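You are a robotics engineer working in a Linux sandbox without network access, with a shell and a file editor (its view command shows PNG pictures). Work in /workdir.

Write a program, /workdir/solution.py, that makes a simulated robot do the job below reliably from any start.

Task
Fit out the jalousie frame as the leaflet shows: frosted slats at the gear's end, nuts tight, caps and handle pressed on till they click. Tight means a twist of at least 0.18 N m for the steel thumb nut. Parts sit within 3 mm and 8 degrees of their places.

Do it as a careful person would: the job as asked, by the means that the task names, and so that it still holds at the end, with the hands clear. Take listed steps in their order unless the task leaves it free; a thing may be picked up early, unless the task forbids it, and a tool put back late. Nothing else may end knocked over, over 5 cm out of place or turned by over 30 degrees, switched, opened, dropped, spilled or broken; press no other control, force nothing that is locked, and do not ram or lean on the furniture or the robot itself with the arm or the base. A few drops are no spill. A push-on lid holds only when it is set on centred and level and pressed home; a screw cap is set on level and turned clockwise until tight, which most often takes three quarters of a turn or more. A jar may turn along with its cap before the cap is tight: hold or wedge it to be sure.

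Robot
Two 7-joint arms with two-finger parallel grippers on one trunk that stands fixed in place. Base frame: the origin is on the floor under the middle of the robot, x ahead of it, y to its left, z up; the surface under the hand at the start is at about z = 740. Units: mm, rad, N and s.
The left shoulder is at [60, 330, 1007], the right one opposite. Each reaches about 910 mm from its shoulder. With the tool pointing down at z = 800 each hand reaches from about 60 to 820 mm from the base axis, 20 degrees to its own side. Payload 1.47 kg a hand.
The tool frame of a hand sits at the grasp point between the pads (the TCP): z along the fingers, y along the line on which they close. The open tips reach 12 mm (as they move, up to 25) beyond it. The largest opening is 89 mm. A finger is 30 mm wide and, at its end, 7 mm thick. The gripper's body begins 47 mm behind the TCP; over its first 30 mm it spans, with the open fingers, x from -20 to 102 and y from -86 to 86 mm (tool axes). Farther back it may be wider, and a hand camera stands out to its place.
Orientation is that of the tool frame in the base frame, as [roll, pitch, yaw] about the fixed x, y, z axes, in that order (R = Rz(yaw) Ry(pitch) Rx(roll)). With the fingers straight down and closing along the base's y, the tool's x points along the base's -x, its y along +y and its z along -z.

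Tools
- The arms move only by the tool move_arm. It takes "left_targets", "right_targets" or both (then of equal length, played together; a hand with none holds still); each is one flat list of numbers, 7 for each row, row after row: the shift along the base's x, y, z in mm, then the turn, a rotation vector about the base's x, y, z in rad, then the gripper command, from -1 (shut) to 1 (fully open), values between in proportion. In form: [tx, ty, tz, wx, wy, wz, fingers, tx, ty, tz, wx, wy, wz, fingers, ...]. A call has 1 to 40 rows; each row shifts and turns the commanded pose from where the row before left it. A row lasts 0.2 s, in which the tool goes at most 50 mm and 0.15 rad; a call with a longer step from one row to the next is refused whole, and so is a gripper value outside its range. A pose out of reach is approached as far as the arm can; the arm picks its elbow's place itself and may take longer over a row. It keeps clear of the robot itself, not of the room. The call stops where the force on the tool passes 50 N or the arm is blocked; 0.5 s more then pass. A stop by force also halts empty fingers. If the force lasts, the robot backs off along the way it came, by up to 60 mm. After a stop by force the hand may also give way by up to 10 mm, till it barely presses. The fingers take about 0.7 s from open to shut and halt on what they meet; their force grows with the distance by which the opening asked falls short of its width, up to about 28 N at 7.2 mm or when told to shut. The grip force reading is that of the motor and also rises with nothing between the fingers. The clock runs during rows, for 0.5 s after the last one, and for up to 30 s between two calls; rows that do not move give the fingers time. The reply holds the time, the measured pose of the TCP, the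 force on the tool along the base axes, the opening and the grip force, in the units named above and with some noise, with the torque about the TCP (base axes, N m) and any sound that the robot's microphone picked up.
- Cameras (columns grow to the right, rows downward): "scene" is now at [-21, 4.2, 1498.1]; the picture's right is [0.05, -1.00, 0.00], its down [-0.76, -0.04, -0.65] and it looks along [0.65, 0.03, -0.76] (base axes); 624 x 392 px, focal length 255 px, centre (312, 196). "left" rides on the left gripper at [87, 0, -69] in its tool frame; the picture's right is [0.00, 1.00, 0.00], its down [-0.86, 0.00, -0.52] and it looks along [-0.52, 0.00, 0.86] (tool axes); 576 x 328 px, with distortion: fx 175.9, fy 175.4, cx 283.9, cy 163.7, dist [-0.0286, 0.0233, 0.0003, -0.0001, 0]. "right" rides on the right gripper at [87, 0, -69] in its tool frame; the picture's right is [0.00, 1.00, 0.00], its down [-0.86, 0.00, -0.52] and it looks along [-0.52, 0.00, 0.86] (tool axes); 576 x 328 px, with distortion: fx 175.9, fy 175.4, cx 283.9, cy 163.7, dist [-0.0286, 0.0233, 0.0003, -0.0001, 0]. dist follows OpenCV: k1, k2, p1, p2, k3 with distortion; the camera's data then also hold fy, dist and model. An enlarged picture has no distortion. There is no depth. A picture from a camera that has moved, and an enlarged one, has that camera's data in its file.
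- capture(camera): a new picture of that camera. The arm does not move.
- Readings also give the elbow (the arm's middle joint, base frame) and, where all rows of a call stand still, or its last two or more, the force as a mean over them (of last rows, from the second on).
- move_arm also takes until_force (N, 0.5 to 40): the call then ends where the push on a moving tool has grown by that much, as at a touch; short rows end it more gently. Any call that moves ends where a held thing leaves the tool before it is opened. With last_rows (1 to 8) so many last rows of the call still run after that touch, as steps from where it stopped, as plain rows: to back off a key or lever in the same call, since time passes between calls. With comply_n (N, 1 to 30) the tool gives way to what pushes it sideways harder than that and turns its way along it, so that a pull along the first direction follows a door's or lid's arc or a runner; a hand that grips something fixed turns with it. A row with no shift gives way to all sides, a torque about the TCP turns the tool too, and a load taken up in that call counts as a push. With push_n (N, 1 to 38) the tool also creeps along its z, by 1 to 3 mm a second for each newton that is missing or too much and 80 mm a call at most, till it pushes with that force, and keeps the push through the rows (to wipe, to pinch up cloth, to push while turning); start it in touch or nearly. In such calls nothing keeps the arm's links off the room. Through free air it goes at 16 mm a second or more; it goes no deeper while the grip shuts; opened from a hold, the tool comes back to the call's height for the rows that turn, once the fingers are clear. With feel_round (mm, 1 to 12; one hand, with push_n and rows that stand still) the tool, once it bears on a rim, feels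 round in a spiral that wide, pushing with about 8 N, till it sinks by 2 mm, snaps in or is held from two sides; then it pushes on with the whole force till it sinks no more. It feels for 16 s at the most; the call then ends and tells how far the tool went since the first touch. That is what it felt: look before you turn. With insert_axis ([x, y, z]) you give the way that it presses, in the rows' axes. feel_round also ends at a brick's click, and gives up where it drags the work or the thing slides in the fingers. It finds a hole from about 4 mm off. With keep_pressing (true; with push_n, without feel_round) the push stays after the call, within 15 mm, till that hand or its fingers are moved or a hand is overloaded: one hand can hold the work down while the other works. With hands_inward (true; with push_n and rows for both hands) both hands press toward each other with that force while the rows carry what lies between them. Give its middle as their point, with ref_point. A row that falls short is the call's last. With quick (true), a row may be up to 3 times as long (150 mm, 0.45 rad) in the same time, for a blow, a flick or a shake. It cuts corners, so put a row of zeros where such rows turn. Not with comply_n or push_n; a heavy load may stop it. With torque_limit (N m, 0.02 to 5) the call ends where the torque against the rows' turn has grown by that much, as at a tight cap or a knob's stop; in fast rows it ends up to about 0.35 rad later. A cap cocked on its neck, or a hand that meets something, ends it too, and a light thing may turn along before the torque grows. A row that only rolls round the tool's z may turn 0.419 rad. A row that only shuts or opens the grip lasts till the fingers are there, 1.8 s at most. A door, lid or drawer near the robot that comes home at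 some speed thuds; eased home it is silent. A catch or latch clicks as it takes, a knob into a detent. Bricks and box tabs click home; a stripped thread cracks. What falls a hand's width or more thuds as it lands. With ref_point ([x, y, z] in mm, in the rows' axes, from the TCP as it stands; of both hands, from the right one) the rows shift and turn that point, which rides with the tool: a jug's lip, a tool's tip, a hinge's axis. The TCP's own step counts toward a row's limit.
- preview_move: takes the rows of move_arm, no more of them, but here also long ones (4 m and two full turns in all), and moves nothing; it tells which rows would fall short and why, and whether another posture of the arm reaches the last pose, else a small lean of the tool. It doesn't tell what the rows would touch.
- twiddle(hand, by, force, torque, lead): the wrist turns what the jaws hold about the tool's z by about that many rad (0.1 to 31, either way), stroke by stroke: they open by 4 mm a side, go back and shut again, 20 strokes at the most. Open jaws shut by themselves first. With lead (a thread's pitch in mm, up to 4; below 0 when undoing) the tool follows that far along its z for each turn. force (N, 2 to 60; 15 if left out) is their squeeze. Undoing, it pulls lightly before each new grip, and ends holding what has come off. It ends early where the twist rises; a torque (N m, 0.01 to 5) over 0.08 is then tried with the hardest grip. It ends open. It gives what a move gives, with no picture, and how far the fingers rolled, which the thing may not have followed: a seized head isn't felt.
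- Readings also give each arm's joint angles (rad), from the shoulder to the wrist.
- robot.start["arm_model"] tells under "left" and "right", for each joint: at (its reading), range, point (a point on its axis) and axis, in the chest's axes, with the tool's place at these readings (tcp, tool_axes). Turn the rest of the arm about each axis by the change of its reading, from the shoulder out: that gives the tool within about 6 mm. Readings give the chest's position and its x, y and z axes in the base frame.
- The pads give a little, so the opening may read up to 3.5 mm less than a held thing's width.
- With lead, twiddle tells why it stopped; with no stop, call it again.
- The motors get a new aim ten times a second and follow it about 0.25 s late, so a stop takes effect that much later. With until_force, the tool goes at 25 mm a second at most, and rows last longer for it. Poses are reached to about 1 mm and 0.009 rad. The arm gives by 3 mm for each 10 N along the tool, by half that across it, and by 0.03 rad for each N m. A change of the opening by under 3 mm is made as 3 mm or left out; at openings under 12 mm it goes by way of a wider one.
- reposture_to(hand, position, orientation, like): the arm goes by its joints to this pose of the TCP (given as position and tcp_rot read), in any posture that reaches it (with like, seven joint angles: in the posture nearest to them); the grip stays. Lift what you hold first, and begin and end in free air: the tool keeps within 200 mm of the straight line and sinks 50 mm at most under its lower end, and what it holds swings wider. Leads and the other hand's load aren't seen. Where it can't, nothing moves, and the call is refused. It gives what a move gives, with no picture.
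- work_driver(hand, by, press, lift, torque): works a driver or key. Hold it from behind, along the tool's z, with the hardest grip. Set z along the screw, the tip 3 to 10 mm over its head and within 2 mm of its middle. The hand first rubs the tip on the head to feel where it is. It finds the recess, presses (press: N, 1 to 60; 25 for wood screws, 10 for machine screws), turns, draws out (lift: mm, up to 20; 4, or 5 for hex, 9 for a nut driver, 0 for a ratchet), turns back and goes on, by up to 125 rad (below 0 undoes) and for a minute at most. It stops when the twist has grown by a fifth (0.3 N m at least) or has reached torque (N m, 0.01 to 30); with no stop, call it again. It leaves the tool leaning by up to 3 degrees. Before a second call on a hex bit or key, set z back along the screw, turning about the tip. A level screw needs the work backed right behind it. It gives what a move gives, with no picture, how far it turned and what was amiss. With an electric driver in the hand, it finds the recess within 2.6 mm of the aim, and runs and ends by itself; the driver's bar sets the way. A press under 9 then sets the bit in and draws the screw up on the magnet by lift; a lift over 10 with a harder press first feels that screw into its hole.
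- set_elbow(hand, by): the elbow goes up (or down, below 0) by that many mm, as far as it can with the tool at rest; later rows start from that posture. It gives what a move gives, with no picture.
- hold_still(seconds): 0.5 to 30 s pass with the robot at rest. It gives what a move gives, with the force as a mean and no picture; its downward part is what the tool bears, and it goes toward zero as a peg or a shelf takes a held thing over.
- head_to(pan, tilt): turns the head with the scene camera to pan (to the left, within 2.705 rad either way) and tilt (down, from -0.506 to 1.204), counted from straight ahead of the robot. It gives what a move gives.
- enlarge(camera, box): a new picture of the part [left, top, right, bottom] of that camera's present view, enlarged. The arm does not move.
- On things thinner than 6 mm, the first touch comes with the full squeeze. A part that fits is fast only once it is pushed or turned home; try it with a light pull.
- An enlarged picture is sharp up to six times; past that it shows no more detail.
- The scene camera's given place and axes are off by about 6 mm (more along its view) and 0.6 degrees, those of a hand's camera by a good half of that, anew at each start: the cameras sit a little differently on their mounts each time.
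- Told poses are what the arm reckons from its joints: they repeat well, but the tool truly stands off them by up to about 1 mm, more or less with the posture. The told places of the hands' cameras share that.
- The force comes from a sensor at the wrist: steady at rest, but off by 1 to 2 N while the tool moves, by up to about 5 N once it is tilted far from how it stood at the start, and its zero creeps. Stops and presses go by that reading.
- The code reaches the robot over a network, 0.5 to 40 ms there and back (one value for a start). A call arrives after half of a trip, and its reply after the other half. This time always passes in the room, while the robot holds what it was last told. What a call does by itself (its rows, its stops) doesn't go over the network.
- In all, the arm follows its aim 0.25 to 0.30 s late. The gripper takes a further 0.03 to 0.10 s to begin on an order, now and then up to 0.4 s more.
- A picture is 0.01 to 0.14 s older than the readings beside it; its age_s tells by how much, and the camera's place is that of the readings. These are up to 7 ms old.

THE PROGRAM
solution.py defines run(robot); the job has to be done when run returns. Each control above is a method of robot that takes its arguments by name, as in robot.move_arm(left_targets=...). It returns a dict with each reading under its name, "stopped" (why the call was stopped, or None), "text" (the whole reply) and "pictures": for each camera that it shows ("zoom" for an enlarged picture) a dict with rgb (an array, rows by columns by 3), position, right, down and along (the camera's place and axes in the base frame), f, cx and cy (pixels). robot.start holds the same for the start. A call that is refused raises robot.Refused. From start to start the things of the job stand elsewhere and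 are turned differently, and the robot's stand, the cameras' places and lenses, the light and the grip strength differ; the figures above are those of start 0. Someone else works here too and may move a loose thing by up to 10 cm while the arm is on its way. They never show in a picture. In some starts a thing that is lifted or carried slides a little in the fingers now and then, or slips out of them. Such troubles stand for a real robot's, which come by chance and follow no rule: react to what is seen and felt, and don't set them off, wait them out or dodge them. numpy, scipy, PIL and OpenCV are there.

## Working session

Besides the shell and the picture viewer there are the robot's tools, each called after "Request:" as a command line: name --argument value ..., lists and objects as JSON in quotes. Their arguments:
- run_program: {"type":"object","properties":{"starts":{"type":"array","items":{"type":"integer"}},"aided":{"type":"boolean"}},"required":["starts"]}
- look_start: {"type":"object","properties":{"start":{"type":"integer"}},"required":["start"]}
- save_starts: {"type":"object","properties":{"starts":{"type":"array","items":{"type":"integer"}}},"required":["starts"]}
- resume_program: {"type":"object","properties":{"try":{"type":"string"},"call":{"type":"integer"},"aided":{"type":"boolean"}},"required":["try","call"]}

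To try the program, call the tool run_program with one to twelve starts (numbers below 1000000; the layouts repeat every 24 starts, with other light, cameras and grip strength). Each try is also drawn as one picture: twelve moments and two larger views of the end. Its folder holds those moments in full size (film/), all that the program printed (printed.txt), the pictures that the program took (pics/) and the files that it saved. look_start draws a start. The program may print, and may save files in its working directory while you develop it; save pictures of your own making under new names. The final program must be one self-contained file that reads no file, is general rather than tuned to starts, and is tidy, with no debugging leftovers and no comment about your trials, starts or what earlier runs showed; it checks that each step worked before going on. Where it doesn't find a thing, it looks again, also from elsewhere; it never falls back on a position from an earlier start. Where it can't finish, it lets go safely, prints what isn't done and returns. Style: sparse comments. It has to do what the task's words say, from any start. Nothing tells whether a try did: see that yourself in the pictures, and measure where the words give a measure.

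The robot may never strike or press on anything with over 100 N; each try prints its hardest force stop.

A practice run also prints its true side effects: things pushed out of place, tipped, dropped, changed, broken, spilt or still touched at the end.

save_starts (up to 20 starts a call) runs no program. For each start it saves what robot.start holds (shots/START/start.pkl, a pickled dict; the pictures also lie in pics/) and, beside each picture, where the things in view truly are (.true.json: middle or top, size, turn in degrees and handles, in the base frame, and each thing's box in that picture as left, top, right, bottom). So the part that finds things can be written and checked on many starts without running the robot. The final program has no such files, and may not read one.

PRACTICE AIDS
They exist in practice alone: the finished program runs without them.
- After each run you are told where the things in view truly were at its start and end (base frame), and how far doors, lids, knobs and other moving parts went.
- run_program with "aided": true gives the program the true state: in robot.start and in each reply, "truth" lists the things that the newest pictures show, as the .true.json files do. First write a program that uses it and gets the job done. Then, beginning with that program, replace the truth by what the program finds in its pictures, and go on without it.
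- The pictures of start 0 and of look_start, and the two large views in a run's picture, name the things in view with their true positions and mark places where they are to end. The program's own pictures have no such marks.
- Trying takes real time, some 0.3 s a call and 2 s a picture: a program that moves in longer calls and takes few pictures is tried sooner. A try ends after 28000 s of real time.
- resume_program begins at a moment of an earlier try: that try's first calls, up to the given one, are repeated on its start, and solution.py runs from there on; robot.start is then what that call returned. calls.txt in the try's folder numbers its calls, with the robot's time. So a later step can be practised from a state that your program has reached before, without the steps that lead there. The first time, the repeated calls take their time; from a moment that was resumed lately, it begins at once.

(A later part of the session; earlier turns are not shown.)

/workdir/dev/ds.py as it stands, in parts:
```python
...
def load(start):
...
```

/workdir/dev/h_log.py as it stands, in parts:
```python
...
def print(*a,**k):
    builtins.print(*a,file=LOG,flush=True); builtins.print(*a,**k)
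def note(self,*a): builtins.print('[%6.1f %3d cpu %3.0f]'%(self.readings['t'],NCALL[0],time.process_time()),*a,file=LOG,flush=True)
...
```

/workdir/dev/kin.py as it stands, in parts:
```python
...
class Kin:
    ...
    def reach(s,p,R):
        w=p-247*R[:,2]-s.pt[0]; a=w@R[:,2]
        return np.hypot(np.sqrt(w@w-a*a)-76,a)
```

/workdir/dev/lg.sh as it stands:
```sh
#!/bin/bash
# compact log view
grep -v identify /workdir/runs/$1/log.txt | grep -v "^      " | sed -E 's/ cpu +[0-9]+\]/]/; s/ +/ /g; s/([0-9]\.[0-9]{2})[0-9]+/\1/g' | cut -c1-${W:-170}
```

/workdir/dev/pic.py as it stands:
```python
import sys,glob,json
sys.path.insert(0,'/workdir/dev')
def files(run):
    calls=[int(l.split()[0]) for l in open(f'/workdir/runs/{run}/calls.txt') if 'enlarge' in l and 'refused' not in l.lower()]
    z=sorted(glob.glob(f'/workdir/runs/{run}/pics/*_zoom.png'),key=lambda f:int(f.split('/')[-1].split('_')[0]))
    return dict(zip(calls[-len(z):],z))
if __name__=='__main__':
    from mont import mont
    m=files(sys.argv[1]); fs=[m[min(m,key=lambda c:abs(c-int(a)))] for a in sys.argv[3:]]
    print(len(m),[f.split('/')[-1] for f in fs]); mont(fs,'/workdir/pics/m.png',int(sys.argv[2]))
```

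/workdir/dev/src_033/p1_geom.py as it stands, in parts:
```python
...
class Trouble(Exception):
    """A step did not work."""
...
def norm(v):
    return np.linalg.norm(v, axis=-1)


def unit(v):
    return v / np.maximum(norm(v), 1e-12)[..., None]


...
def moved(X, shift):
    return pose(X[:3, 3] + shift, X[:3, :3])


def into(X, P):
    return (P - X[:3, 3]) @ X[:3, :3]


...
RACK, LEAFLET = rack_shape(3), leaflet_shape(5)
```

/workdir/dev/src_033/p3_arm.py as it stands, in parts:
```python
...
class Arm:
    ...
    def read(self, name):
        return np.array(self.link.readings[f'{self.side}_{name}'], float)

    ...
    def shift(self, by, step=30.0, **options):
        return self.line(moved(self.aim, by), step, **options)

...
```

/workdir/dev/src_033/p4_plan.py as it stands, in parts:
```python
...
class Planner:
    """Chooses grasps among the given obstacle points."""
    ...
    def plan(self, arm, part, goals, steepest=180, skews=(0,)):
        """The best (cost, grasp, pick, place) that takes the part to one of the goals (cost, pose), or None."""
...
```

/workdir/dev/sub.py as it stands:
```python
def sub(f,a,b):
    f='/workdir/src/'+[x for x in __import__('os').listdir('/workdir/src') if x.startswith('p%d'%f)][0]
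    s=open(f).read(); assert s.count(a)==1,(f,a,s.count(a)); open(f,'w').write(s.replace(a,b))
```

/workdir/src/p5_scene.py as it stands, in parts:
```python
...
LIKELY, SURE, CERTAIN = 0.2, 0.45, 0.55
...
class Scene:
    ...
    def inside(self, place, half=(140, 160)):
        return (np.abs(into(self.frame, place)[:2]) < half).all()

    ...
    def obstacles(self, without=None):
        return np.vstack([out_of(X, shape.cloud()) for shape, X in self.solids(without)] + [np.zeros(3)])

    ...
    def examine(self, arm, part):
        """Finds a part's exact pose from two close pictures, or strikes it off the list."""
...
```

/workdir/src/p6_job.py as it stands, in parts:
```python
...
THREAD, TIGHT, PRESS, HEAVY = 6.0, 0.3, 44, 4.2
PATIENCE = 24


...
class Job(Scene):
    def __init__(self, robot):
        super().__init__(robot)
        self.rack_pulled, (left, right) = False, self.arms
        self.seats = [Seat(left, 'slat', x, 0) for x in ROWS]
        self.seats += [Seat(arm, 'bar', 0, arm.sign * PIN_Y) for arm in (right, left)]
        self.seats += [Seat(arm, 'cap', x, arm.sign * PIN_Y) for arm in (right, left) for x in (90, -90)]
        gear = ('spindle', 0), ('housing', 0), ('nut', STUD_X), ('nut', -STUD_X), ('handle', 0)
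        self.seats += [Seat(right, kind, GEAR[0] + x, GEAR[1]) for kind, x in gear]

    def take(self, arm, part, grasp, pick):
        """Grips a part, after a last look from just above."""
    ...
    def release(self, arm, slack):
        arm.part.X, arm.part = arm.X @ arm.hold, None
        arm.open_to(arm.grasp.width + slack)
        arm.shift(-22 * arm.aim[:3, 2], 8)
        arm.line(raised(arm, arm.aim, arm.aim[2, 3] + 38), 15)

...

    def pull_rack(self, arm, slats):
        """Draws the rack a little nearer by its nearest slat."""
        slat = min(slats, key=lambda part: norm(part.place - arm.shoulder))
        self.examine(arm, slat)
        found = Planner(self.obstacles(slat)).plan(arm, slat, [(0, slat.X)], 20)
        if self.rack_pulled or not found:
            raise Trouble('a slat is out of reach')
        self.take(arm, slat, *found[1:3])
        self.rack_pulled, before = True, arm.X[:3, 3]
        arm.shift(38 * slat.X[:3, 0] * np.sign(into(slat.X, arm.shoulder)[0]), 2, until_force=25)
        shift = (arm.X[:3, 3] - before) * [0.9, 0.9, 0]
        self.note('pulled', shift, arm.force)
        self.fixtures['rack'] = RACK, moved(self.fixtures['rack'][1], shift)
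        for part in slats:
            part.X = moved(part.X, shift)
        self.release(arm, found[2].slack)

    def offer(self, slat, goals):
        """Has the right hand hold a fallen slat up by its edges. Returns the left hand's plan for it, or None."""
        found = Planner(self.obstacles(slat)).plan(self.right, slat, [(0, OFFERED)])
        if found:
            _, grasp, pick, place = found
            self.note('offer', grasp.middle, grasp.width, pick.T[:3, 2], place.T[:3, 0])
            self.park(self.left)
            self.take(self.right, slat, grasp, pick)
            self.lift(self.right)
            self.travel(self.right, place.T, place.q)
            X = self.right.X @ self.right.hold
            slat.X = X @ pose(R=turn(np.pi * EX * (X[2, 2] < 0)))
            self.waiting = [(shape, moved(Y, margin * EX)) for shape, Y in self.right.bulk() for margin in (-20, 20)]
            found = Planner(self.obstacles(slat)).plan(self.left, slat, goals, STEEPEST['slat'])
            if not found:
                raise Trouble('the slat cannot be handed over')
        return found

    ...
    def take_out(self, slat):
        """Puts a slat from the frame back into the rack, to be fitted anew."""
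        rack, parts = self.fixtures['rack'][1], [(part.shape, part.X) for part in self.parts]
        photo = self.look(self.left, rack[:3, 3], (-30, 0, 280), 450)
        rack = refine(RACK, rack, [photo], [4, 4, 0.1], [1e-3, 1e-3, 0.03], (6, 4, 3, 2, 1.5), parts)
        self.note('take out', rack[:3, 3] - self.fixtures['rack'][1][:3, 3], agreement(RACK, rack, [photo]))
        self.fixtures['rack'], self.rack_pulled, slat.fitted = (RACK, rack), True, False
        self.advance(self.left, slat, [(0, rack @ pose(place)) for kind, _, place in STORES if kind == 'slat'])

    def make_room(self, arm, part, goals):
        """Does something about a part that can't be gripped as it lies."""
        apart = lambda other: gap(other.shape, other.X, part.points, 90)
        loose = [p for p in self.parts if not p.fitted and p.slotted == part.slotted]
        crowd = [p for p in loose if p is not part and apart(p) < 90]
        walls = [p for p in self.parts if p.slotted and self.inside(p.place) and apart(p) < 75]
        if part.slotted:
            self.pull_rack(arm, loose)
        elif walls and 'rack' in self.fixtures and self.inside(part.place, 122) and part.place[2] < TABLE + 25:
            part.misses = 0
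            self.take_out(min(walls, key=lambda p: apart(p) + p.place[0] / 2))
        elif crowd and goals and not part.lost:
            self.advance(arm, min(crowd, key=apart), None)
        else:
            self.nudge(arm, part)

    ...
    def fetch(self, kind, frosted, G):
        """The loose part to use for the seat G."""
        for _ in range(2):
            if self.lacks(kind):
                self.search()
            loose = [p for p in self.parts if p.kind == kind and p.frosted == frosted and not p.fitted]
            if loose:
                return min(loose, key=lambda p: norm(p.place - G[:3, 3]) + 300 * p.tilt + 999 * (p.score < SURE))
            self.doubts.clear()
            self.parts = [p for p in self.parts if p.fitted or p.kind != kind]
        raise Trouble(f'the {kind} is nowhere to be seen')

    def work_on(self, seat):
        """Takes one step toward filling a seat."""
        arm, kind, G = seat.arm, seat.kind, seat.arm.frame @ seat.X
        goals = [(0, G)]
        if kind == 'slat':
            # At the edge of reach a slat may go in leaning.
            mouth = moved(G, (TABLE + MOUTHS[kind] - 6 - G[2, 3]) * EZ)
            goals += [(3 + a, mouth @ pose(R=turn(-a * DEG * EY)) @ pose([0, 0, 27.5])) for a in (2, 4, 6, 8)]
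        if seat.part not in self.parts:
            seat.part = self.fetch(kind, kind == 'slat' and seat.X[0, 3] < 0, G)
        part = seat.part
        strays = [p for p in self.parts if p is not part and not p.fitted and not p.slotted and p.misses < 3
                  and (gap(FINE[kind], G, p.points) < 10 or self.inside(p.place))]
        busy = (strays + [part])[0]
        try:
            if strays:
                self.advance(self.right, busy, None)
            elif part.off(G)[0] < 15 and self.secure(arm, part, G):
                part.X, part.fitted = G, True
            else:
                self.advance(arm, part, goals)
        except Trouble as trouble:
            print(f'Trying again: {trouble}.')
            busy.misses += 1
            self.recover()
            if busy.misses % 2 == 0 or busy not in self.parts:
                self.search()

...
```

```bash
cd /workdir && python3 - <<'E'
import json
for k in range(20):
    t=json.load(open(f'dev/truth{k}.json'))['T']
    s=sorted([(round(o['centre'][0]),round(o['centre'][1]),o['name'][0],o['yaw']) for o in t if 'slat' in o['name']])
    print(k,s)
E
cat > /tmp/e1.py <<'E'
from sub import sub
sub(6,"""PATIENCE = 24
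""","""PATIENCE, PULL = 24, 38
""")
sub(6,"self.rack_pulled, (left, right) = False, self.arms","self.drawn, (left, right) = 0, self.arms")
s=open('/workdir/src/p6_job.py').read()
a=s.index("    def pull_rack(self, arm, slats):"); b=s.index("    def offer(self, slat, goals):")
s=s[:a]+'''    def racked(self):
        """The slats in the rack, the nearest first."""
        slats = [p for p in self.parts if p.slotted and not p.fitted and not self.inside(p.place)]
        return sorted(slats, key=lambda p: norm(p.place - self.left.shoulder))

    def rack_wants(self):
        """How far the rack should come nearer for its slats to be reached. Before its last slat goes, it goes back."""
        *others, far = self.racked()
        if not others:
            return -PULL * (self.drawn > PULL + 2)
        return PULL * (not Planner(self.obstacles(far)).plan(self.left, far, [(0, far.X)]))

    def slide_rack(self, by):
        """Draws the rack nearer, or pushes it back, by its nearest slat."""
        arm, slats = self.left, self.racked()
        self.examine(arm, slats[0])
        X = slats[0].X
        way = unit(X[:3, 0] * [1, 1, 0]) * np.sign(into(X, arm.shoulder)[0])
        found = Planner(self.obstacles(slats[0])).plan(arm, slats[0], [(0, moved(X, by * way))], 20)
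        if not found or self.drawn + by > 3 * PULL:
            raise Trouble('a slat is out of reach')
        self.take(arm, slats[0], *found[1:3])
        before = arm.X[:3, 3]
        arm.shift(by * way, 2, until_force=25)
        went = 0.95 * (arm.X[:3, 3] - before) @ way
        self.note('slid', went, arm.force)
        self.drawn += went
        self.fixtures['rack'] = RACK, moved(self.fixtures['rack'][1], went * way)
        for slat in slats:
            slat.X = moved(slat.X, went * way)
        self.release(arm, found[2].slack)

'''+s[b:]
open('/workdir/src/p6_job.py','w').write(s)
sub(6,"self.fixtures['rack'], self.rack_pulled, slat.fitted = (RACK, rack), True, False","self.fixtures['rack'], slat.fitted = (RACK, rack), False")
sub(6,"""        loose = [p for p in self.parts if not p.fitted and p.slotted == part.slotted]
        crowd = [p for p in loose if p is not part and apart(p) < 90]
""","""        crowd = [p for p in self.parts if not p.fitted and not p.slotted and p is not part and apart(p) < 90]
""")
sub(6,"""        if part.slotted:
            self.pull_rack(arm, loose)
""","""        if part in self.racked():
            self.slide_rack(PULL)
        elif part.slotted:
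            raise Trouble('there is no way to reach the slat')
""")
sub(6,"""            if loose:
                return min(loose, key=lambda p: norm(p.place - G[:3, 3]) + 300 * p.tilt + 999 * (p.score < SURE))
""","""            if loose:
                # The rack is emptied from behind, so that a slat to slide it by stays in reach.
                way = lambda p: -self.racked().index(p) if p in self.racked() else norm(p.place - G[:3, 3])
                return min(loose, key=lambda p: way(p) + 300 * p.tilt + 999 * (p.score < SURE))
""")
sub(6,"""                part.X, part.fitted = G, True
            else:
""","""                part.X, part.fitted = G, True
            elif part in self.racked() and (by := self.rack_wants()):
                self.slide_rack(by)
            else:
""")
E
PYTHONPATH=dev python3 /tmp/e1.py; python3 --version; ./build.sh dev/h_log.py
```

```text
0 [(573, 420, 'g', -92.0), (623, 419, 'f', -92.0), (648, 418, 's', -92.0), (673, 418, 'g', -92.0), (723, 416, 'f', -92.0)]
1 [(534, 321, 'g', -87.0), (584, 323, 'f', -87.0), (609, 325, 's', -87.0), (634, 326, 'g', -87.0), (684, 328, 'f', -87.0)]
2 [(537, 410, 'g', -98.0), (587, 403, 'f', -98.0), (612, 400, 's', -98.0), (636, 396, 'g', -98.0), (686, 390, 'f', -98.0)]
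3 [(582, 329, 'g', -100.0), (631, 320, 'f', -100.0), (656, 316, 's', -100.0), (680, 311, 'g', -100.0), (729, 303, 'f', -100.0)]
4 [(586, 327, 'g', -80.0), (635, 336, 'f', -80.0), (660, 340, 's', -80.0), (685, 344, 'g', -80.0), (734, 352, 'f', -80.0)]
5 [(540, 394, 'g', -77.0), (588, 405, 'f', -77.0), (613, 410, 's', -77.0), (637, 416, 'g', -77.0), (686, 427, 'f', -77.0)]
6 [(595, 324, 'g', -78.0), (644, 335, 'f', -78.0), (668, 340, 's', -78.0), (693, 345, 'g', -78.0), (742, 356, 'f', -78.0)]
7 [(686, 453, 'g', -117.0), (731, 430, 'f', -117.0), (753, 419, 's', -117.0), (775, 408, 'g', -117.0), (820, 386, 'f', -117.0)]
8 [(637, 406, 'g', -82.0), (686, 414, 'f', -82.0), (711, 417, 's', -82.0), (735, 421, 'g', -82.0), (785, 428, 'f', -82.0)]
9 [(562, 330, 'g', -111.0), (609, 312, 'f', -111.0), (632, 303, 's', -111.0), (656, 294, 'g', -111.0), (702, 276, 'f', -111.0)]
10 [(531, 321, 'g', -58.0), (573, 348, 'f', -58.0), (594, 361, 's', -58.0), (616, 374, 'g', -58.0), (658, 401, 'f', -58.0)]
11 [(560, 370, 'g', -71.0), (607, 386, 'f', -71.0), (631, 395, 's', -71.0), (654, 403, 'g', -71.0), (702, 419, 'f', -71.0)]
12 [(594, 413, 'g', -76.0), (642, 426, 'f', -76.0), (666, 432, 's', -76.0), (691, 438, 'g', -76.0), (739, 451, 'f', -76.0)]
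13 [(663, 462, 'g', -66.0), (708, 482, 'f', -66.0), (731, 492, 's', -66.0), (754, 503, 'g', -66.0), (800, 523, 'f', -66.0)]
14 [(639, 459, 'g', -112.0), (686, 441, 'f', -112.0), (709, 432, 's', -112.0), (732, 422, 'g', -112.0), (779, 404, 'f', -112.0)]
15 [(553, 488, 'g', -97.0), (603, 482, 'f', -97.0), (628, 479, 's', -97.0), (652, 476, 'g', -97.0), (702, 470, 'f', -97.0)]
16 [(613, 374, 'g', -59.0), (656, 400, 'f', -59.0), (677, 413, 's', -59.0), (698, 426, 'g', -59.0), (741, 452, 'f', -59.0)]
17 [(558, 532, 'g', -117.0), (603, 509, 'f', -117.0), (625, 497, 's', -117.0), (647, 486, 'g', -117.0), (691, 463, 'f', -117.0)]
18 [(593, 370, 'g', -73.0), (641, 384, 'f', -73.0), (665, 392, 's', -73.0), (689, 399, 'g', -73.0), (737, 413, 'f', -73.0)]
19 [(547, 423, 'g', -88.0), (597, 424, 'f', -88.0), (622, 425, 's', -88.0), (647, 426, 'g', -88.0), (697, 428, 'f', -88.0)]
Python 3.13.15
2088 solution.py
```

```bash
cd /workdir && cp solution.py /tmp/new_log.py && python3 - <<'E'
s=open('/workdir/solution.py').read()
a="way = lambda p: -self.racked().index(p) if p in self.racked() else norm(p.place - G[:3, 3])"
assert a in s
s=s.replace(a,"way = lambda p: norm(p.place - G[:3, 3])")
a="elif part in self.racked() and (by := self.rack_wants()):"
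s=s.replace(a,"elif (by := 0):")
open('/workdir/solution.py','w').write(s)
E
python3 -m py_compile solution.py
```

```text
(no output)
```

Request:
run_program --starts '[275,264]'

```text
start 275: the program ran to its end; ended at 1511 s after 710 calls; force stops 0; side effects: none; picture: runs/035_start275/film.png
truly, at the start (base frame, mm): frosted glass slat middle [607.0, 386.0, 789.0], turned -71.0 degrees; frosted glass slat middle [702.0, 419.0, 789.0], turned -71.0 degrees; green glass slat middle [560.0, 370.0, 789.0], turned -71.0 degrees; green glass slat middle [654.0, 403.0, 789.0], turned -71.0 degrees; link bar middle [680.0, -201.0, 760.0], turned -85.0 degrees; link bar middle [684.0, -253.0, 760.0], turned -85.0 degrees; worm spindle middle [884.0, -432.0, 768.0], turned -123.0 degrees; gear housing middle [698.0, -490.0, 753.0], turned 36.0 degrees; keeper cap middle [611.0, -311.0, 758.0], turned -85.0 degrees; keeper cap middle [471.0, -200.0, 749.0], turned 110.0 degrees; keeper cap middle [622.0, -366.0, 758.0], turned -133.0 degrees; keeper cap middle [411.0, -303.0, 749.0], turned -156.0 degrees; steel thumb nut middle [654.0, -307.0, 765.0], turned -85.0 degrees; steel thumb nut middle [658.0, -357.0, 765.0], turned -85.0 degrees; tee handle middle [716.0, -366.0, 759.0], turned -4.0 degrees
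truly, at the end (base frame, mm): frosted glass slat middle [564.0, 75.0, 791.0], turned -90.0 degrees; frosted glass slat middle [624.0, 75.0, 791.0], turned -90.0 degrees; green glass slat middle [684.0, 75.0, 791.0], turned -90.0 degrees; green glass slat middle [745.0, 75.0, 791.0], turned 90.0 degrees; link bar middle [656.0, -70.0, 784.0], turned -90.0 degrees; link bar middle [654.0, 220.0, 784.0], turned 90.0 degrees; worm spindle middle [570.0, -125.0, 776.0], turned -93.0 degrees; gear housing middle [571.0, -125.0, 773.0], turned 90.0 degrees; keeper cap middle [745.0, -70.0, 798.0], turned 5.0 degrees; keeper cap middle [565.0, -70.0, 798.0], turned 110.0 degrees; keeper cap middle [745.0, 220.0, 798.0], turned -71.0 degrees; keeper cap middle [565.0, 220.0, 798.0], turned -170.0 degrees; steel thumb nut middle [610.0, -125.0, 781.0], turned -65.0 degrees; steel thumb nut middle [530.0, -125.0, 781.0], turned -74.0 degrees; tee handle middle [570.0, -125.0, 806.0], turned 90.0 degrees
Trying again: the bar has slipped.
The jalousie is fitted out.

start 264: the program ran to its end; ended at 1765 s after 907 calls; force stops 0; side effects: none; picture: runs/035_start264/film.png
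truly, at the start (base frame, mm): frosted glass slat middle [623.0, 419.0, 789.0], turned -91.0 degrees; frosted glass slat middle [723.0, 416.0, 789.0], turned -91.0 degrees; green glass slat middle [573.0, 420.0, 789.0], turned -91.0 degrees; green glass slat middle [673.0, 418.0, 789.0], turned -91.0 degrees; link bar middle [625.0, -187.0, 760.0], turned -86.0 degrees; link bar middle [629.0, -239.0, 760.0], turned -86.0 degrees; worm spindle middle [726.0, -412.0, 768.0], turned -57.0 degrees; gear housing middle [794.0, -238.0, 758.0], turned -139.0 degrees; keeper cap middle [555.0, -296.0, 758.0], turned -86.0 degrees; keeper cap middle [513.0, -299.0, 758.0], turned -86.0 degrees; keeper cap middle [651.0, -465.0, 749.0], turned 167.0 degrees; keeper cap middle [487.0, -453.0, 749.0], turned -136.0 degrees; steel thumb nut middle [598.0, -293.0, 765.0], turned -86.0 degrees; steel thumb nut middle [695.0, -326.0, 760.0], turned -20.0 degrees; tee handle middle [894.0, -311.0, 750.0], turned 169.0 degrees; slat holder middle [648.0, 418.0, 761.0], turned -91.0 degrees
truly, at the end (base frame, mm): frosted glass slat middle [564.0, 75.0, 791.0], turned 90.0 degrees; frosted glass slat middle [624.0, 74.0, 791.0], turned 90.0 degrees; green glass slat middle [744.0, 76.0, 791.0], turned 90.0 degrees; green glass slat middle [685.0, 74.0, 791.0], turned 90.0 degrees; link bar middle [656.0, -70.0, 784.0], turned -90.0 degrees; link bar middle [654.0, 220.0, 784.0], turned 90.0 degrees; worm spindle middle [570.0, -125.0, 776.0], turned -42.0 degrees; gear housing middle [571.0, -125.0, 773.0], turned -91.0 degrees; keeper cap middle [745.0, 220.0, 798.0], turned 21.0 degrees; keeper cap middle [565.0, 220.0, 798.0], turned -40.0 degrees; keeper cap middle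 [745.0, -70.0, 798.0], turned -118.0 degrees; keeper cap middle [565.0, -70.0, 798.0], turned -75.0 degrees; steel thumb nut middle [610.0, -125.0, 781.0], turned -36.0 degrees; steel thumb nut middle [530.0, -125.0, 781.0], turned -72.0 degrees; tee handle middle [570.0, -125.0, 806.0], turned 90.0 degrees
Trying again: the nut has moved.
Trying again: the nut is not where it was.
The jalousie is fitted out.
```

```bash
cd /workdir && W=200 dev/lg.sh 035_start275 | head -70; ls runs/035_start275/*.pkl | head -20; cat dev/rec.py; cat runs/034_start275/pics/168_zoom.json
```

```text
[ 36.5 19] calibrate left 0.71 [653.76 74.99 739.86] [-2.2 0.75 -1.91 0. -0. 0. ] [1. 0.92 0.81]
[ 66.0 35] calibrate right 0.70 [654.95 75.19 740.06] [-2.12 -1.82 1.21 -0. -0. 0. ] [1. 0.94 0.87]
[ 70.5 49] fixture board 0.79 [ 686.41 -277.39 739.95] 5.19
[ 70.5 49] fixture rack 0.88 [630.91 394.43 740. ] 19.05
[ 70.5 51] survey 
[ 135.6 58] examine handle 0.65 [ 715.47 -365.82 758.82] [-0.78 -1.91 0.5 ] 115.9
[ 135.6 58] ===== left slat -90.0 0.0
[ 152.5 66] examine slat 0.84 [605.4 385.81 789.5 ] [-1.75 -0.23 -0. ] 0.0
[ 152.5 66] plan slat left final cost 1.7 leans 0/0 w 5 slack 18/11 [0. 0. 4.71] [ 0. 0. 20.] [563.77 74.99 815.88] [-0. -0. -1.]
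[ 165.3 69] hover 0.9 [ 0.33 0.11 -0. ] [0. 0.01 0.04]
[ 173.5 73] grip 4.9 5 [0.17 0.28 0.19] [0.9 0.7 0.5]
[ 176.5 75] load 2.4
[ 183.1 81] held 0.9 [-0.26 -0.41 -1.08] -0.2 4.9
[ 197.0 84] down 0 [-0.11 -0.48 -0. ] [0.71 0.17 0.13] [ 1.1 -0.1 0.1] 4.9
[ 201.8 89] check 0.92 [ 0. -0.43 -0.5 ] [ 0.03 -0.48 -0.02]
[ 201.8 89] ===== left slat -30.0 0.0
[ 211.4 96] examine slat 0.86 [699.6 418.28 789.5 ] [-2.26 -0.59 -0. ] 0.0
[ 211.4 96] plan slat left final cost 1.7 leans 0/0 w 5 slack 18/11 [0. 0. 4.71] [ 0. 0. 20.] [623.77 74.99 815.87] [-0. -0. -1.]
[ 221.2 101] hover 0.89 [ 0.11 0.03 -0. ] [-0. 0. 0.04]
[ 229.1 105] grip 4.9 5 [ 0.59 0.18 -0.31] [1.3 0.5 0.4]
[ 232.1 107] load 2.3
[ 240.6 113] held 0.86 [-0.25 -0.45 -1.28] -0.1 4.9
[ 252.1 116] down 0 [-0.15 -0.35 0. ] [ 0.48 0.2 30.84] [ 1.5 0.4 -1.8] 4.9
[ 256.2 117] down 1 [-0.15 -0.35 0. ] [0.63 0.32 0.14] [1.3 1.1 3.3] 4.9
[ 261.9 122] check 0.89 [-0.01 -0.14 -0.8 ] [ 0.03 -0.12 -0.04]
[ 261.9 122] ===== left slat 30.0 0.0
[ 270.4 129] examine slat 0.73 [557.17 369.39 789.5 ] [-2.44 -0.04 -0. ] 0.0
[ 270.4 129] plan slat left final cost 1.7 leans 0/0 w 5 slack 18/11 [0. 0. 4.71] [ 0. 0. 20.] [683.77 74.99 815.87] [-0. -0. -1.]
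[ 278.2 132] hover 0.64 [ 0.17 0.06 -0.01] [-0.01 0. 0.03]
[ 286.2 136] grip 4.9 5 [ 0.36 0.25 -0. ] [0.6 0.6 0.7]
[ 289.2 138] load 2.5
[ 295.4 144] held 0.83 [-0.1 -0.36 -1.55] -0.1 4.9
[ 308.4 147] down 0 [-0.17 -0.3 0. ] [ 0.54 0.45 17.03] [ 1.5 0.6 -1.8] 4.9
[ 312.6 148] down 1 [-0.17 -0.3 0. ] [0.49 0.3 0.53] [0.5 1.5 5.5] 4.9
[ 318.2 153] check 0.83 [-0. -0.18 -0.86] [-0.03 -0.12 -0.13]
[ 318.2 153] ===== left slat 90.0 0.0
[ 326.6 160] examine slat 0.66 [650.85 402.43 789.5 ] [-3.37 -0.05 -0. ] 0.0
[ 326.6 160] plan slat left final cost 2.7 leans 25/25 w 5 slack 18/11 [0. 0. 4.71] [ 0. 0. 20.] [743.77 76.98 815.43] [-0. -0.42 -0.91]
[ 336.5 165] hover 0.59 [ 0.44 0.04 -0.02] [-0.01 0. 0.09]
[ 344.9 169] grip 4.9 5 [ 0.75 -0.4 0.95] [1.3 0.7 0.5]
[ 347.9 171] load 2.4
[ 351.1 173] < REFUSED reposture_to was refused: it found no way there; nothing moved
[ 353.6 174] < REFUSED reposture_to was refused: it found no way there; nothing moved
[ 360.6 179] held 0.66 [ 0.04 -1.17 -7.98] -1.3 4.9
[ 374.8 182] down 0 [ 0.01 0.31 -0. ] [ 0.6 0.23 -2.51] [ 1.1 0.7 -1.2] 4.9
[ 379.5 187] check 0.81 [ 0. -0.41 -0.44] [ 0. -0.07 -0.15]
[ 379.5 187] ===== right bar 0.0 -145.0
[ 391.0 195] examine bar 0.8 [ 679.66 -201.39 760.45] [-0.02 -1.07 0. ] 0.0
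[ 391.0 195] plan bar right final cost 3.5 leans 0/0 w 18 slack 18/11 [ 0. 0. 21.1] [0. 0. 1.] [654.95 -69.81 806.66] [-0. 0. -1.]
[ 401.9 199] hover 0.77 [-0.36 -0.34 0.02] [ 0. -0.04 -0.02]
[ 408.0 203] grip 18.1 18 [-0.08 0.33 -0.07] [-0.9 0. 0.5]
[ 410.4 205] load 1.2
[ 418.3 211] held 0.66 [ 0.51 -0.14 -0.73] 0.0 18.1
[ 425.0 213] down 0 [ 0.16 -0.49 0. ] [0.72 0.27 0.48] [-0.7 0.2 -0.2] 18.1
[ 429.8 218] check 0.49 [-0. 0.09 0.07] [-0.09 -0.08 0.29]
[ 429.8 218] ===== left bar 0.0 145.0
[ 438.9 226] examine bar 0.83 [ 684.31 -253.17 760.45] [ 0.05 -1.16 0. ] 0.0
[ 438.9 226] plan bar right stage cost 6.9 leans 0/0 w 18 slack 18/11 [ 0. 0. 21.1] [0. 0. 1.] [354.95 75.18 766.6 ] [ 0. 0. -1.]
[ 452.4 230] hover 0.77 [-0.3 -0.23 0.02] [ 0. -0.04 0.01]
[ 458.4 234] grip 18.1 18 [0. 0.4 0.63] [-0.7 0.2 1. ]
[ 460.8 236] load 1.1
[ 467.3 240] < move_arm {} | stopped in row 7 (right hand): the held thing left the tool; the commanded pose is now the measured one
Trying again: the bar has slipped.
[ 484.5 252] hunt 0.88 [352.59 75.06 745.31] [0.07 0. 1. ]
[ 527.6 259] examine bar 0.9 [353.16 74.95 744.5 ] [ 0.57 -0.12 -0.81] 0.0
[ 527.6 259] plan bar left final cost 4.6 leans 0/0 w 18 slack 18/11 [ 0. 0. 21.1] [0. 0. 1.] [653.77 219.99 806.46] [-0. -0. -1.]
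[ 537.3 264] hover 0.89 [ 0.08 -0.16 0.03] [0.05 0. 0.03]
[ 543.1 268] grip 18.1 18 [0.76 0.03 0.07] [0. 0.2 0.6]
[ 545.5 270] load 1.4
[ 554.0 276] held 0.66 [-0.18 -0.55 -0.57] -0.0 18.1
runs/035_start275/d0058_examine_handle.pkl
runs/035_start275/d0066_examine_slat.pkl
runs/035_start275/d0069_hover_slat.pkl
runs/035_start275/d0081_held_slat.pkl
runs/035_start275/d0089_check_slat.pkl
runs/035_start275/d0096_examine_slat.pkl
runs/035_start275/d0101_hover_slat.pkl
runs/035_start275/d0113_held_slat.pkl
runs/035_start275/d0122_check_slat.pkl
runs/035_start275/d0129_examine_slat.pkl
runs/035_start275/d0132_hover_slat.pkl
runs/035_start275/d0144_held_slat.pkl
runs/035_start275/d0153_check_slat.pkl
runs/035_start275/d0160_examine_slat.pkl
runs/035_start275/d0165_hover_slat.pkl
runs/035_start275/d0179_held_slat.pkl
runs/035_start275/d0187_check_slat.pkl
runs/035_start275/d0195_examine_bar.pkl
runs/035_start275/d0199_hover_bar.pkl
runs/035_start275/d0211_held_bar.pkl
from ds import *
import json
class Fake:
    Refused=RuntimeError
    def __init__(s): s.start=pickle.load(open('/workdir/shots/0/start.pkl','rb'))
VERB=[int(os.environ.get('V',0))]
def note(self,*a):
    if VERB[0]: print('[%3.0f]'%time.process_time(),*a,flush=True)
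Scene.note=note
def rec(start):
    d=pickle.load(open(sorted(glob.glob(f'/workdir/runs/*_start{start}/data.pkl'))[-1],'rb'))
    job=Job(Fake()); L={'scene':job.lens,'left':job.left.lens,'right':job.right.lens}
    for k,(e,g) in d['lens'].items(): L[k].error,L[k].grey=e,g/g[0]
    job.fixtures={'frame':(FRAME,d['fix']['frame']),'leaflet':(LEAFLET,d['fix']['leaflet'])}
    def ph(x):
        p=dict(x['pic']); p['rgb']=cv2.imdecode(p['rgb'],1)
        bl=[(hand_shape(w),X) for X,w in x['hands'].values()] if x['cam']=='scene' else [(hand_outline(x['hands'][x['cam']][1]),x['hands'][x['cam']][0])]
        return Photo(p,L[x['cam']],bl)
    d['get']=lambda tag:[ph(x) for x in d['data'] if x['tag']==tag]
    d['tags']=list(dict.fromkeys(x['tag'] for x in d['data']))
    d['T']=json.load(open(f'/workdir/dev/truth{start%24}.json'))['T']
    return job,d
def report(job,T):
    for k in COUNTS:
        Tk=[x for x in T if NAMES.get(x['name'])==k]; o=[]
        for p in [p for p in job.parts if p.kind==k]:
            e=[norm(np.array(x['centre'])-p.place) for x in Tk]; t=Tk[np.argmin(e)]
            o.append('%.2f%s%s'%(p.score,'*%.0f'%min(e)+('(t%.0f/%d)'%(p.tilt/DEG,t['tilt']) if abs(p.tilt/DEG-t['tilt'])>6 else '') if min(e)<22 else 'FALSE(%.0f,%.0f)'%tuple(p.place[:2]),' COLOUR' if k=='slat' and p.frosted!=('frost' in t['name']) else ''))
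        print('  ',k,*o,'MISSING'*(len(o)<len(Tk)),end=';')
    print(flush=True)
def stitch(job,tiles,target,span):
    t0=tiles[0]; q=into(t0.told,np.array(target,float)); W,H=t0.size
    f=min(W*q[2]/span,6*255); c=np.array([W,H])/2-f*q[:2]/q[2]
    u,v=np.meshgrid(np.arange(W)+.5,np.arange(H)+.5); x=(u-c[0])/f; y=(v-c[1])/f
    out=np.zeros((H,W,3),np.uint8); best=np.full((H,W),9.)
    for t in tiles:
        U=(t.centre[0]+t.f*x).astype(np.float32); V=(t.centre[1]+t.f*y).astype(np.float32)
        d=np.maximum(np.abs(U/t.size[0]-.5),np.abs(V/t.size[1]-.5)); m=d<best; best[m]=d[m]
        out[m]=cv2.remap(t.rgb,U,V,cv2.INTER_CUBIC,borderMode=cv2.BORDER_REPLICATE)[m]
    R=t0.told[:3,:3]
    return Photo(dict(rgb=out,f=f,cx=c[0],cy=c[1],right=R[:,0],down=R[:,1],along=R[:,2],position=t0.told[:3,3]),t0.lens,t0.blockers)
Scene.dump=lambda *a,**k:None
def undump(f):
    d=pickle.load(open(f,'rb')); job=Job(Fake()); ph=[]
    for p in d['photos']:
        L=Lens(); L.error,L.grey=p['error'],(p['grey']/p['grey'][0] if p['grey'][0]<250 else L.grey); R=p['told'][:3,:3]; bl=[]
        for boxes,rods,X in p['blockers']:
            s=Shape(10); s.boxes,s.rods=boxes,rods; bl.append((s,X))
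        ph.append(Photo(dict(rgb=cv2.imdecode(p['png'],1),f=p['f'],cx=p['centre'][0]+.5,cy=p['centre'][1]+.5,right=R[:,0],down=R[:,1],along=R[:,2],position=p['told'][:3,3]),L,bl))
    job.fixtures={n:({'frame':FRAME,'leaflet':LEAFLET,'board':BOARD,'rack':RACK}[n],X) for n,X in d['fix'].items()}
    for k,X,sc,fr,fit in d['parts']:
        job.parts.append(Part(k,X,sc,fr)); job.parts[-1].fitted=fit
    job.left.frame,job.right.frame=d['frames']
    return job,ph,d
import pic as _pic
def photo_of(run,call,job,lens):
    f=_pic.files(run)[call]; j=json.load(open(f[:-4]+'.json')); j['rgb']=np.array(Image.open(f).convert('RGB'))
    return Photo(j,lens,[])
def surveys(run):
    """(call, job, tiles) for each survey of a run"""
    calls=[(int(l.split()[0]),l.split()[3]) for l in open(f'/workdir/runs/{run}/calls.txt') if l.split()[0].isdigit() and len(l.split())>3]
    groups,cur=[],[]
    for n,c in calls:
        if c=='enlarge': cur.append(n)
        else:
            if len(cur)>=12: groups.append(cur)
            cur=[]
    dumps=sorted(glob.glob(f'/workdir/runs/{run}/d*.pkl')); num=lambda f:int(f.split('/')[-1][1:5])
    lens=[undump(f)[1][0].lens for f in dumps if 'held_slat' in f][0]
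    for g in groups:
        before=[f for f in dumps if num(f)<g[0]]
        job=undump(before[-1] if before else dumps[0])[0]; job.lens=lens
        if not before: job.parts=[]
        tiles=[photo_of(run,n,job,lens) for n in g]
        yield g[-1],job,tiles
{"position": [-19.1, 1.8, 1500.6], "right": [0.0214, -0.9998, 0.0], "down": [-0.7421, -0.0159, -0.67], "along": [0.6699, 0.0144, -0.7423], "f": 1406.8, "cx": 400.3, "cy": 331.4, "age_s": 0.026}
```

```bash
cd /workdir && cat src/p2_vision.py | sed -n 1,260p
```

```text
# Vision

# Above this level the red of a picture is burnt out.
GLARE = 244


class Lens:
    """What is learnt about a camera: its mounting error and the colour that it gives to grey steel."""

    def __init__(self):
        self.error, self.grey = np.zeros(6), np.array([1, 0.93, 0.84])

    def balance(self, photos, frame):
        jambs = np.array([[x, y, JAMB_TOP] for x in range(-130, 131, 10) for y in (-153, -135, 135, 153)])
        rgb = colours(out_of(frame, jambs), photos)
        self.grey = self.grey * np.median((rgb / rgb[:, :1])[rgb[:, 0] < GLARE], 0)


class Photo:
    """An enlarged picture. Blockers are (shape, pose) of things in the way."""

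    def __init__(self, picture, lens, blockers=()):
        self.rgb, self.f, self.lens, self.blockers = picture['rgb'], picture['f'], lens, list(blockers)
        self.centre = np.array([picture['cx'], picture['cy']]) - 0.5
        self.size = np.array(self.rgb.shape[1::-1])
        axes = Rotation.from_matrix(np.c_[picture['right'], picture['down'], picture['along']])
        self.told = pose(picture['position'], axes.as_matrix())
        image = cv2.GaussianBlur(tone(self.rgb), (0, 0), 1.0)
        self.slopes = np.dstack([cv2.Sobel(image, -1, 1, 0, scale=1 / 8), cv2.Sobel(image, -1, 0, 1, scale=1 / 8)])
        self.fresh = np.ones(self.rgb.shape[:2], np.float32)
        self.grain = max(0.25, float(np.percentile(np.sqrt((self.slopes[::3, ::3] ** 2).mean(2)), 35)))

    @property
    def camera(self):
        return self.told @ pose(self.lens.error[:3], turn(self.lens.error[3:]))

    def project(self, P):
        q = into(self.camera, P)
        return self.centre + self.f * q[..., :2] / np.maximum(q[..., 2:], 1)

    def shows(self, P, blockers=()):
        uv = self.project(P)
        seen = ((uv > 4) & (uv < self.size - 5)).all(1)
        for shape, X in self.blockers + list(blockers):
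            seen[seen] = ~shape.hides(into(X, P[seen]), into(X, self.camera[:3, 3]), skin=-0.5)
        return seen

    def erase(self, solids):
        """Rubs out the edges of things that are known."""
        for shape, X in solids:
            P = out_of(X, wire(shape).outline(into(X, self.camera[:3, 3]))[0])
            P = P[self.shows(P, [solid for solid in solids if solid[1] is not X and solid[0] is not FRAME])]
            for u, v in np.round(self.project(P)).astype(int):
                cv2.circle(self.fresh, (int(u), int(v)), 2, 0, -1)
        self.slopes *= self.fresh[..., None]

    def edges(self, uv, n, reach):
        """Offset and strength of the likeliest edge along each normal."""
        steps = np.arange(-int(reach) - 2, int(reach) + 3)
        t = np.c_[n[:, 1], -n[:, 0]]
        slopes = 0
        for along in (-2, 0, 2):
            at = ((uv + along * t)[:, None] + steps[:, None] * n[:, None]).astype(np.float32)
            slopes = slopes + cv2.remap(self.slopes, at, None, cv2.INTER_LINEAR) / 3
        square = lambda d: ((slopes[..., :3] * d[:, None, :1] + slopes[..., 3:] * d[:, None, 1:]) ** 2).mean(2)
        g = np.sqrt(square(n))
        mid, floor = g[:, 1:-1], 1.5 * self.grain
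        upright = (g * g / (g * g + square(t) + 1e-6))[:, 1:-1]
        strength = (mid >= g[:, :-2]) & (mid > g[:, 2:]) & (mid > floor)
        strength = strength * mid / (mid + 2 * floor) * upright ** 3
        j = (strength * np.exp(-(steps[1:-1] / reach) ** 2)).argmax(1)
        i = np.arange(len(j))
        a, b, c = g[i, j], g[i, j + 1], g[i, j + 2]
        return steps[j + 1] + np.clip(0.5 * (a - c) / np.minimum(a - 2 * b + c, -1e-6), -0.5, 0.5), strength[i, j]

    def match(self, shape, X, reach, blockers=()):
        """For the model's visible edge points: place, pixels per mm of shift, offset, strength, pixel size."""
        C = self.camera
        P, T = shape.outline(into(X, C[:3, 3]))
        P, T = out_of(X, P), T @ X[:3, :3].T
        seen = self.shows(P, blockers) & (norm(np.cross(T, unit(P - C[:3, 3]))) > 0.3)
        P, T = P[seen], T[seen]
        if len(P) < 8:
            return None
        uv, q = self.project(P), into(C, P)
        t = unit(self.project(P + 0.01 * T) - uv)
        n = np.c_[-t[:, 1], t[:, 0]]
        pull = np.c_[n, -(n * q[:, :2]).sum(1) / q[:, 2]] * self.f / q[:, 2:] @ C[:3, :3].T
        pixel = np.median(q[:, 2]) / self.f
        return (P, pull, *self.edges(uv, n, max(reach / pixel, 2)), pixel)


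def tone(rgb):
    return np.sqrt(rgb.astype(np.float32) + 8) * 24


def colours(P, photos, blockers=()):
    found = [np.ones(3)]
    for photo in photos:
        u, v = np.round(photo.project(P[photo.shows(P, blockers)])).astype(int).T
        found.append((photo.rgb[v, u] + 2.0) / photo.lens.grey)
    return np.vstack(found)


def agreement(shape, X, photos, blockers=(), all_round=False):
    """How much of the model's outline lies on edges of the pictures, from 0 to 1.

    With all_round, edges of every direction have to agree.
    """
    total, count, worst = 0.0, 10, []
    for photo in photos:
        found = photo.match(shape, X, 0.6, blockers)
        if found:
            _, pull, offset, strength, pixel = found
            hits = strength * np.exp(-0.5 * (offset / max(1.0, 0.45 / pixel)) ** 2)
            total, count = total + hits.sum(), count + len(hits)
            bins = np.cos(np.arctan2(*(pull @ photo.camera[:3, :2]).T)[:, None] - np.arange(8) * np.pi / 8) ** 4
            worst.append((hits @ bins / (bins.sum(0) + 2)).min())
    return min(total / count, 1.3 * np.mean(worst)) if all_round and worst else total / count


def refine(shape, X, photos, shift, twist, reaches, blockers=(), lens=None, axes=np.eye(3)):
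    """Fits a pose to the pictures' edges, and with lens the camera's mounting too.

    shift and twist say how far X may be off along and about the axes, reaches how far to look.
    """
    X0, size = X, 12 + 3 * len(photos)
    spread = np.r_[np.ones(3) * shift, np.ones(3) * twist, [3.5] * 3, [0.007] * 3, [0.3] * (size - 12)]
    basis = np.eye(size)
    basis[:3, :3] = basis[3:6, 3:6] = axes
    prior = basis @ np.diag(spread ** -2.0) @ basis.T
    for reach in reaches:
        drift = np.zeros(size)
        drift[:6] = np.r_[X[:3, 3] - X0[:3, 3], rotvec(X[:3, :3] @ X0[:3, :3].T)]
        if lens is not None:
            drift[6:12] = lens.error
        H, g = prior.copy(), -prior @ drift
        for i, photo in enumerate(photos):
            found = photo.match(shape, X, reach, blockers)
            if not found:
                continue
            P, pull, offset, strength, pixel = found
            J, C = np.zeros((len(P), size)), photo.camera
            J[:, :6] = np.c_[pull, np.cross(P - X[:3, 3], pull)]
            if lens is not None:
                J[:, 6:12] = -np.c_[pull @ C[:3, :3], np.cross(P - C[:3, 3], pull) @ C[:3, :3]]
            if len(photos) > 1:
                J[:, 12 + 3 * i:15 + 3 * i] = -pull
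            weight = 0.15 * strength / (1 + (offset / max(0.4 * reach / pixel, 0.8)) ** 2)
            H += J.T @ (J * weight[:, None])
            g += J.T @ (weight * offset)
        step = np.linalg.solve(H, g)
        X = pose(X[:3, 3] + step[:3], turn(step[3:6]) @ X[:3, :3])
        if lens is not None:
            lens.error += step[6:12]
    return X


class Sheet:
    """The edge directions of some pictures from one viewpoint, laid out on a level plane."""

    def __init__(self, photos, middle, half, cell, margin, blockers=()):
        self.eye, self.middle, self.cell = photos[0].camera[:3, 3], np.array(middle, float), cell
        self.margin = int(margin / cell)
        nx, ny = (np.ones(2) * half / cell).astype(int) + self.margin
        self.corner = self.middle[:2] - cell * np.array([nx - self.margin, ny - self.margin])
        P = self.middle + cell * np.stack(np.mgrid[-nx:nx + 1, -ny:ny + 1, 0:1], -1)[:, :, 0]
        self.field = np.zeros(P.shape[:2] + (2,), np.float32)
        for photo in photos:
            seen = photo.shows(P[::2, ::2].reshape(-1, 3), blockers).reshape(nx + 1, ny + 1)
            seen = cv2.erode(cv2.resize(seen.astype(np.uint8), P.shape[1::-1]), np.ones((5, 5))) > 0
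            if not seen.any():
                continue
            pixels = photo.f * cell / norm(self.eye - self.middle)
            image = cv2.GaussianBlur(tone(photo.rgb), (0, 0), max(0.4 * pixels, 0.3))
            uv = photo.project(P).astype(np.float32)
            image = cv2.remap(image, uv, None, cv2.INTER_LINEAR, borderMode=cv2.BORDER_REPLICATE)
            image = cv2.GaussianBlur(image, (0, 0), 0.6) - cv2.GaussianBlur(image, (0, 0), 3)
            a, b = cv2.Sobel(image, -1, 0, 1, scale=1 / 8), cv2.Sobel(image, -1, 1, 0, scale=1 / 8)
            m = (a * a + b * b).mean(2)
            ridge = (m > 0.6 * cv2.dilate(m, np.ones((3, 3)))) * cv2.remap(photo.fresh, uv, None, cv2.INTER_NEAREST)
            knee = 1.0 + 8 * np.percentile(m[seen], 35)
            self.field[seen] = (np.dstack([(a * a - b * b).mean(2), (2 * a * b).mean(2)])
                                * (ridge / (m + knee))[..., None])[seen]
        self.field = cv2.GaussianBlur(self.field, (0, 0), 1.0) * 1.5

    def scores(self, shape, R, z):
        """The match of a shape, turned by R and with its origin at height z, at every place."""
        flat = lambda P: (self.eye + (P - self.eye) * (self.middle[2] - self.eye[2]) / (P[:, 2:] - self.eye[2]))[:, :2]
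        X, m = pose(np.r_[self.middle[:2], z], R), self.margin
        P, T = shape.outline(into(X, self.eye))
        q = flat(out_of(X, P))
        d = (flat(out_of(X, P + 0.01 * T)) - q) * 100
        stencil = np.zeros((2 * m + 1, 2 * m + 1, 2), np.float32)
        ij = np.clip(np.round((q - self.middle[:2]) / self.cell).astype(int) + m, 0, 2 * m)
        votes = np.c_[d[:, 1] ** 2 - d[:, 0] ** 2, -2 * d[:, 0] * d[:, 1]] / (norm(d)[:, None] + 1e-6)
        np.add.at(stencil, (ij[:, 0], ij[:, 1]), votes / norm(d).sum())
        return cv2.matchTemplate(self.field, stencil, cv2.TM_CCORR)

    def search(self, shape, attitudes, peaks=1, apart=15):
        """(score, pose) for the best places of each attitude (R, z), best first."""
        found = []
        for R, z in attitudes:
            scores = self.scores(shape, R, z)
            for _ in range(peaks):
                i, j = np.unravel_index(scores.argmax(), scores.shape)
                found.append((float(scores[i, j]), pose(np.r_[self.corner + self.cell * np.array([i, j]), z], R)))
                cv2.circle(scores, (int(j), int(i)), int(apart / self.cell), -1.0, -1)
        return best_first(found)

    def clutter(self):
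        """(strength, place) where there are edges other than long straight ones, strongest first."""
        blur = lambda image, width=7: cv2.GaussianBlur(image, (0, 0), width / self.cell)
        field = self.field * (norm(self.field) > 0.3)[..., None]
        busy, found = blur(norm(field)) - np.minimum(norm(blur(field)), 7 * norm(blur(field, 50))), []
        while busy.max() > 0.06:
            i, j = np.unravel_index(busy.argmax(), busy.shape)
            place = self.corner + self.cell * (np.array([i, j]) - self.margin)
            found.append((float(busy[i, j]), np.r_[place, self.middle[2]]))
            cv2.circle(busy, (int(j), int(i)), int(22 / self.cell), 0.0, -1)
        return found


# The tilts at which parts come to rest, and how far they have rolled then.
RESTING = {'cap': [(0, 0), (90, 0), (180, 0)], 'spindle': [(0, 0), (81, 0), (90, 0), (102, 0)],
           'nut': [(0, 0), (76, 0), (180, 0)], 'handle': [(0, 0), (92, 10), (92, -10), (112, 0), (180, 0)],
           'housing': [(0, 0), (90, 9), (90, -9), (180, 0)], 'bar': [(0, 0)], 'slat': [(0, 0), (90, 90)]}
PROPPED = {'nut': [(62, 0), (90, 0)]}
# These stay upright unless they are dropped.
STEADY = LONG + ('housing',)


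def lowest(kind, X):
    return (FINE[kind].cloud() @ X[2, :3]).min() + X[2, 3]


def runs_into(kind, X, shape, Y):
    return (shape.distance(into(Y, out_of(X, 0.7 * FINE[kind].cloud()))) < 0).mean() > 0.12


def laid(kind, place, R, floor):
    return pose(np.r_[place[:2], floor - lowest(kind, pose(R=R))], R)


def tilted(tilt, roll=0):
    return turn(tilt * DEG * EX) @ turn(roll * DEG * EZ)


@functools.lru_cache(None)
def attitudes(kind, floor, dropped):
    """The ways a part may rest on a level surface, as (R, z)."""
    found, ways = [], RESTING[kind] + PROPPED.get(kind, [])
    for tilt, roll in ways[:1] if kind in STEADY and not dropped else ways:
        R = tilted(tilt, roll)
        span = 360 if tilt % 180 and kind not in LONG else 1 if kind in ROUND else 180
        step = 2 if kind in LONG else {'housing': 6, 'cap': 20}.get(kind, 12)
        found += [(turn(yaw * DEG * EZ) @ R, floor - lowest(kind, pose(R=R))) for yaw in range(0, span, step)]
    return found
```

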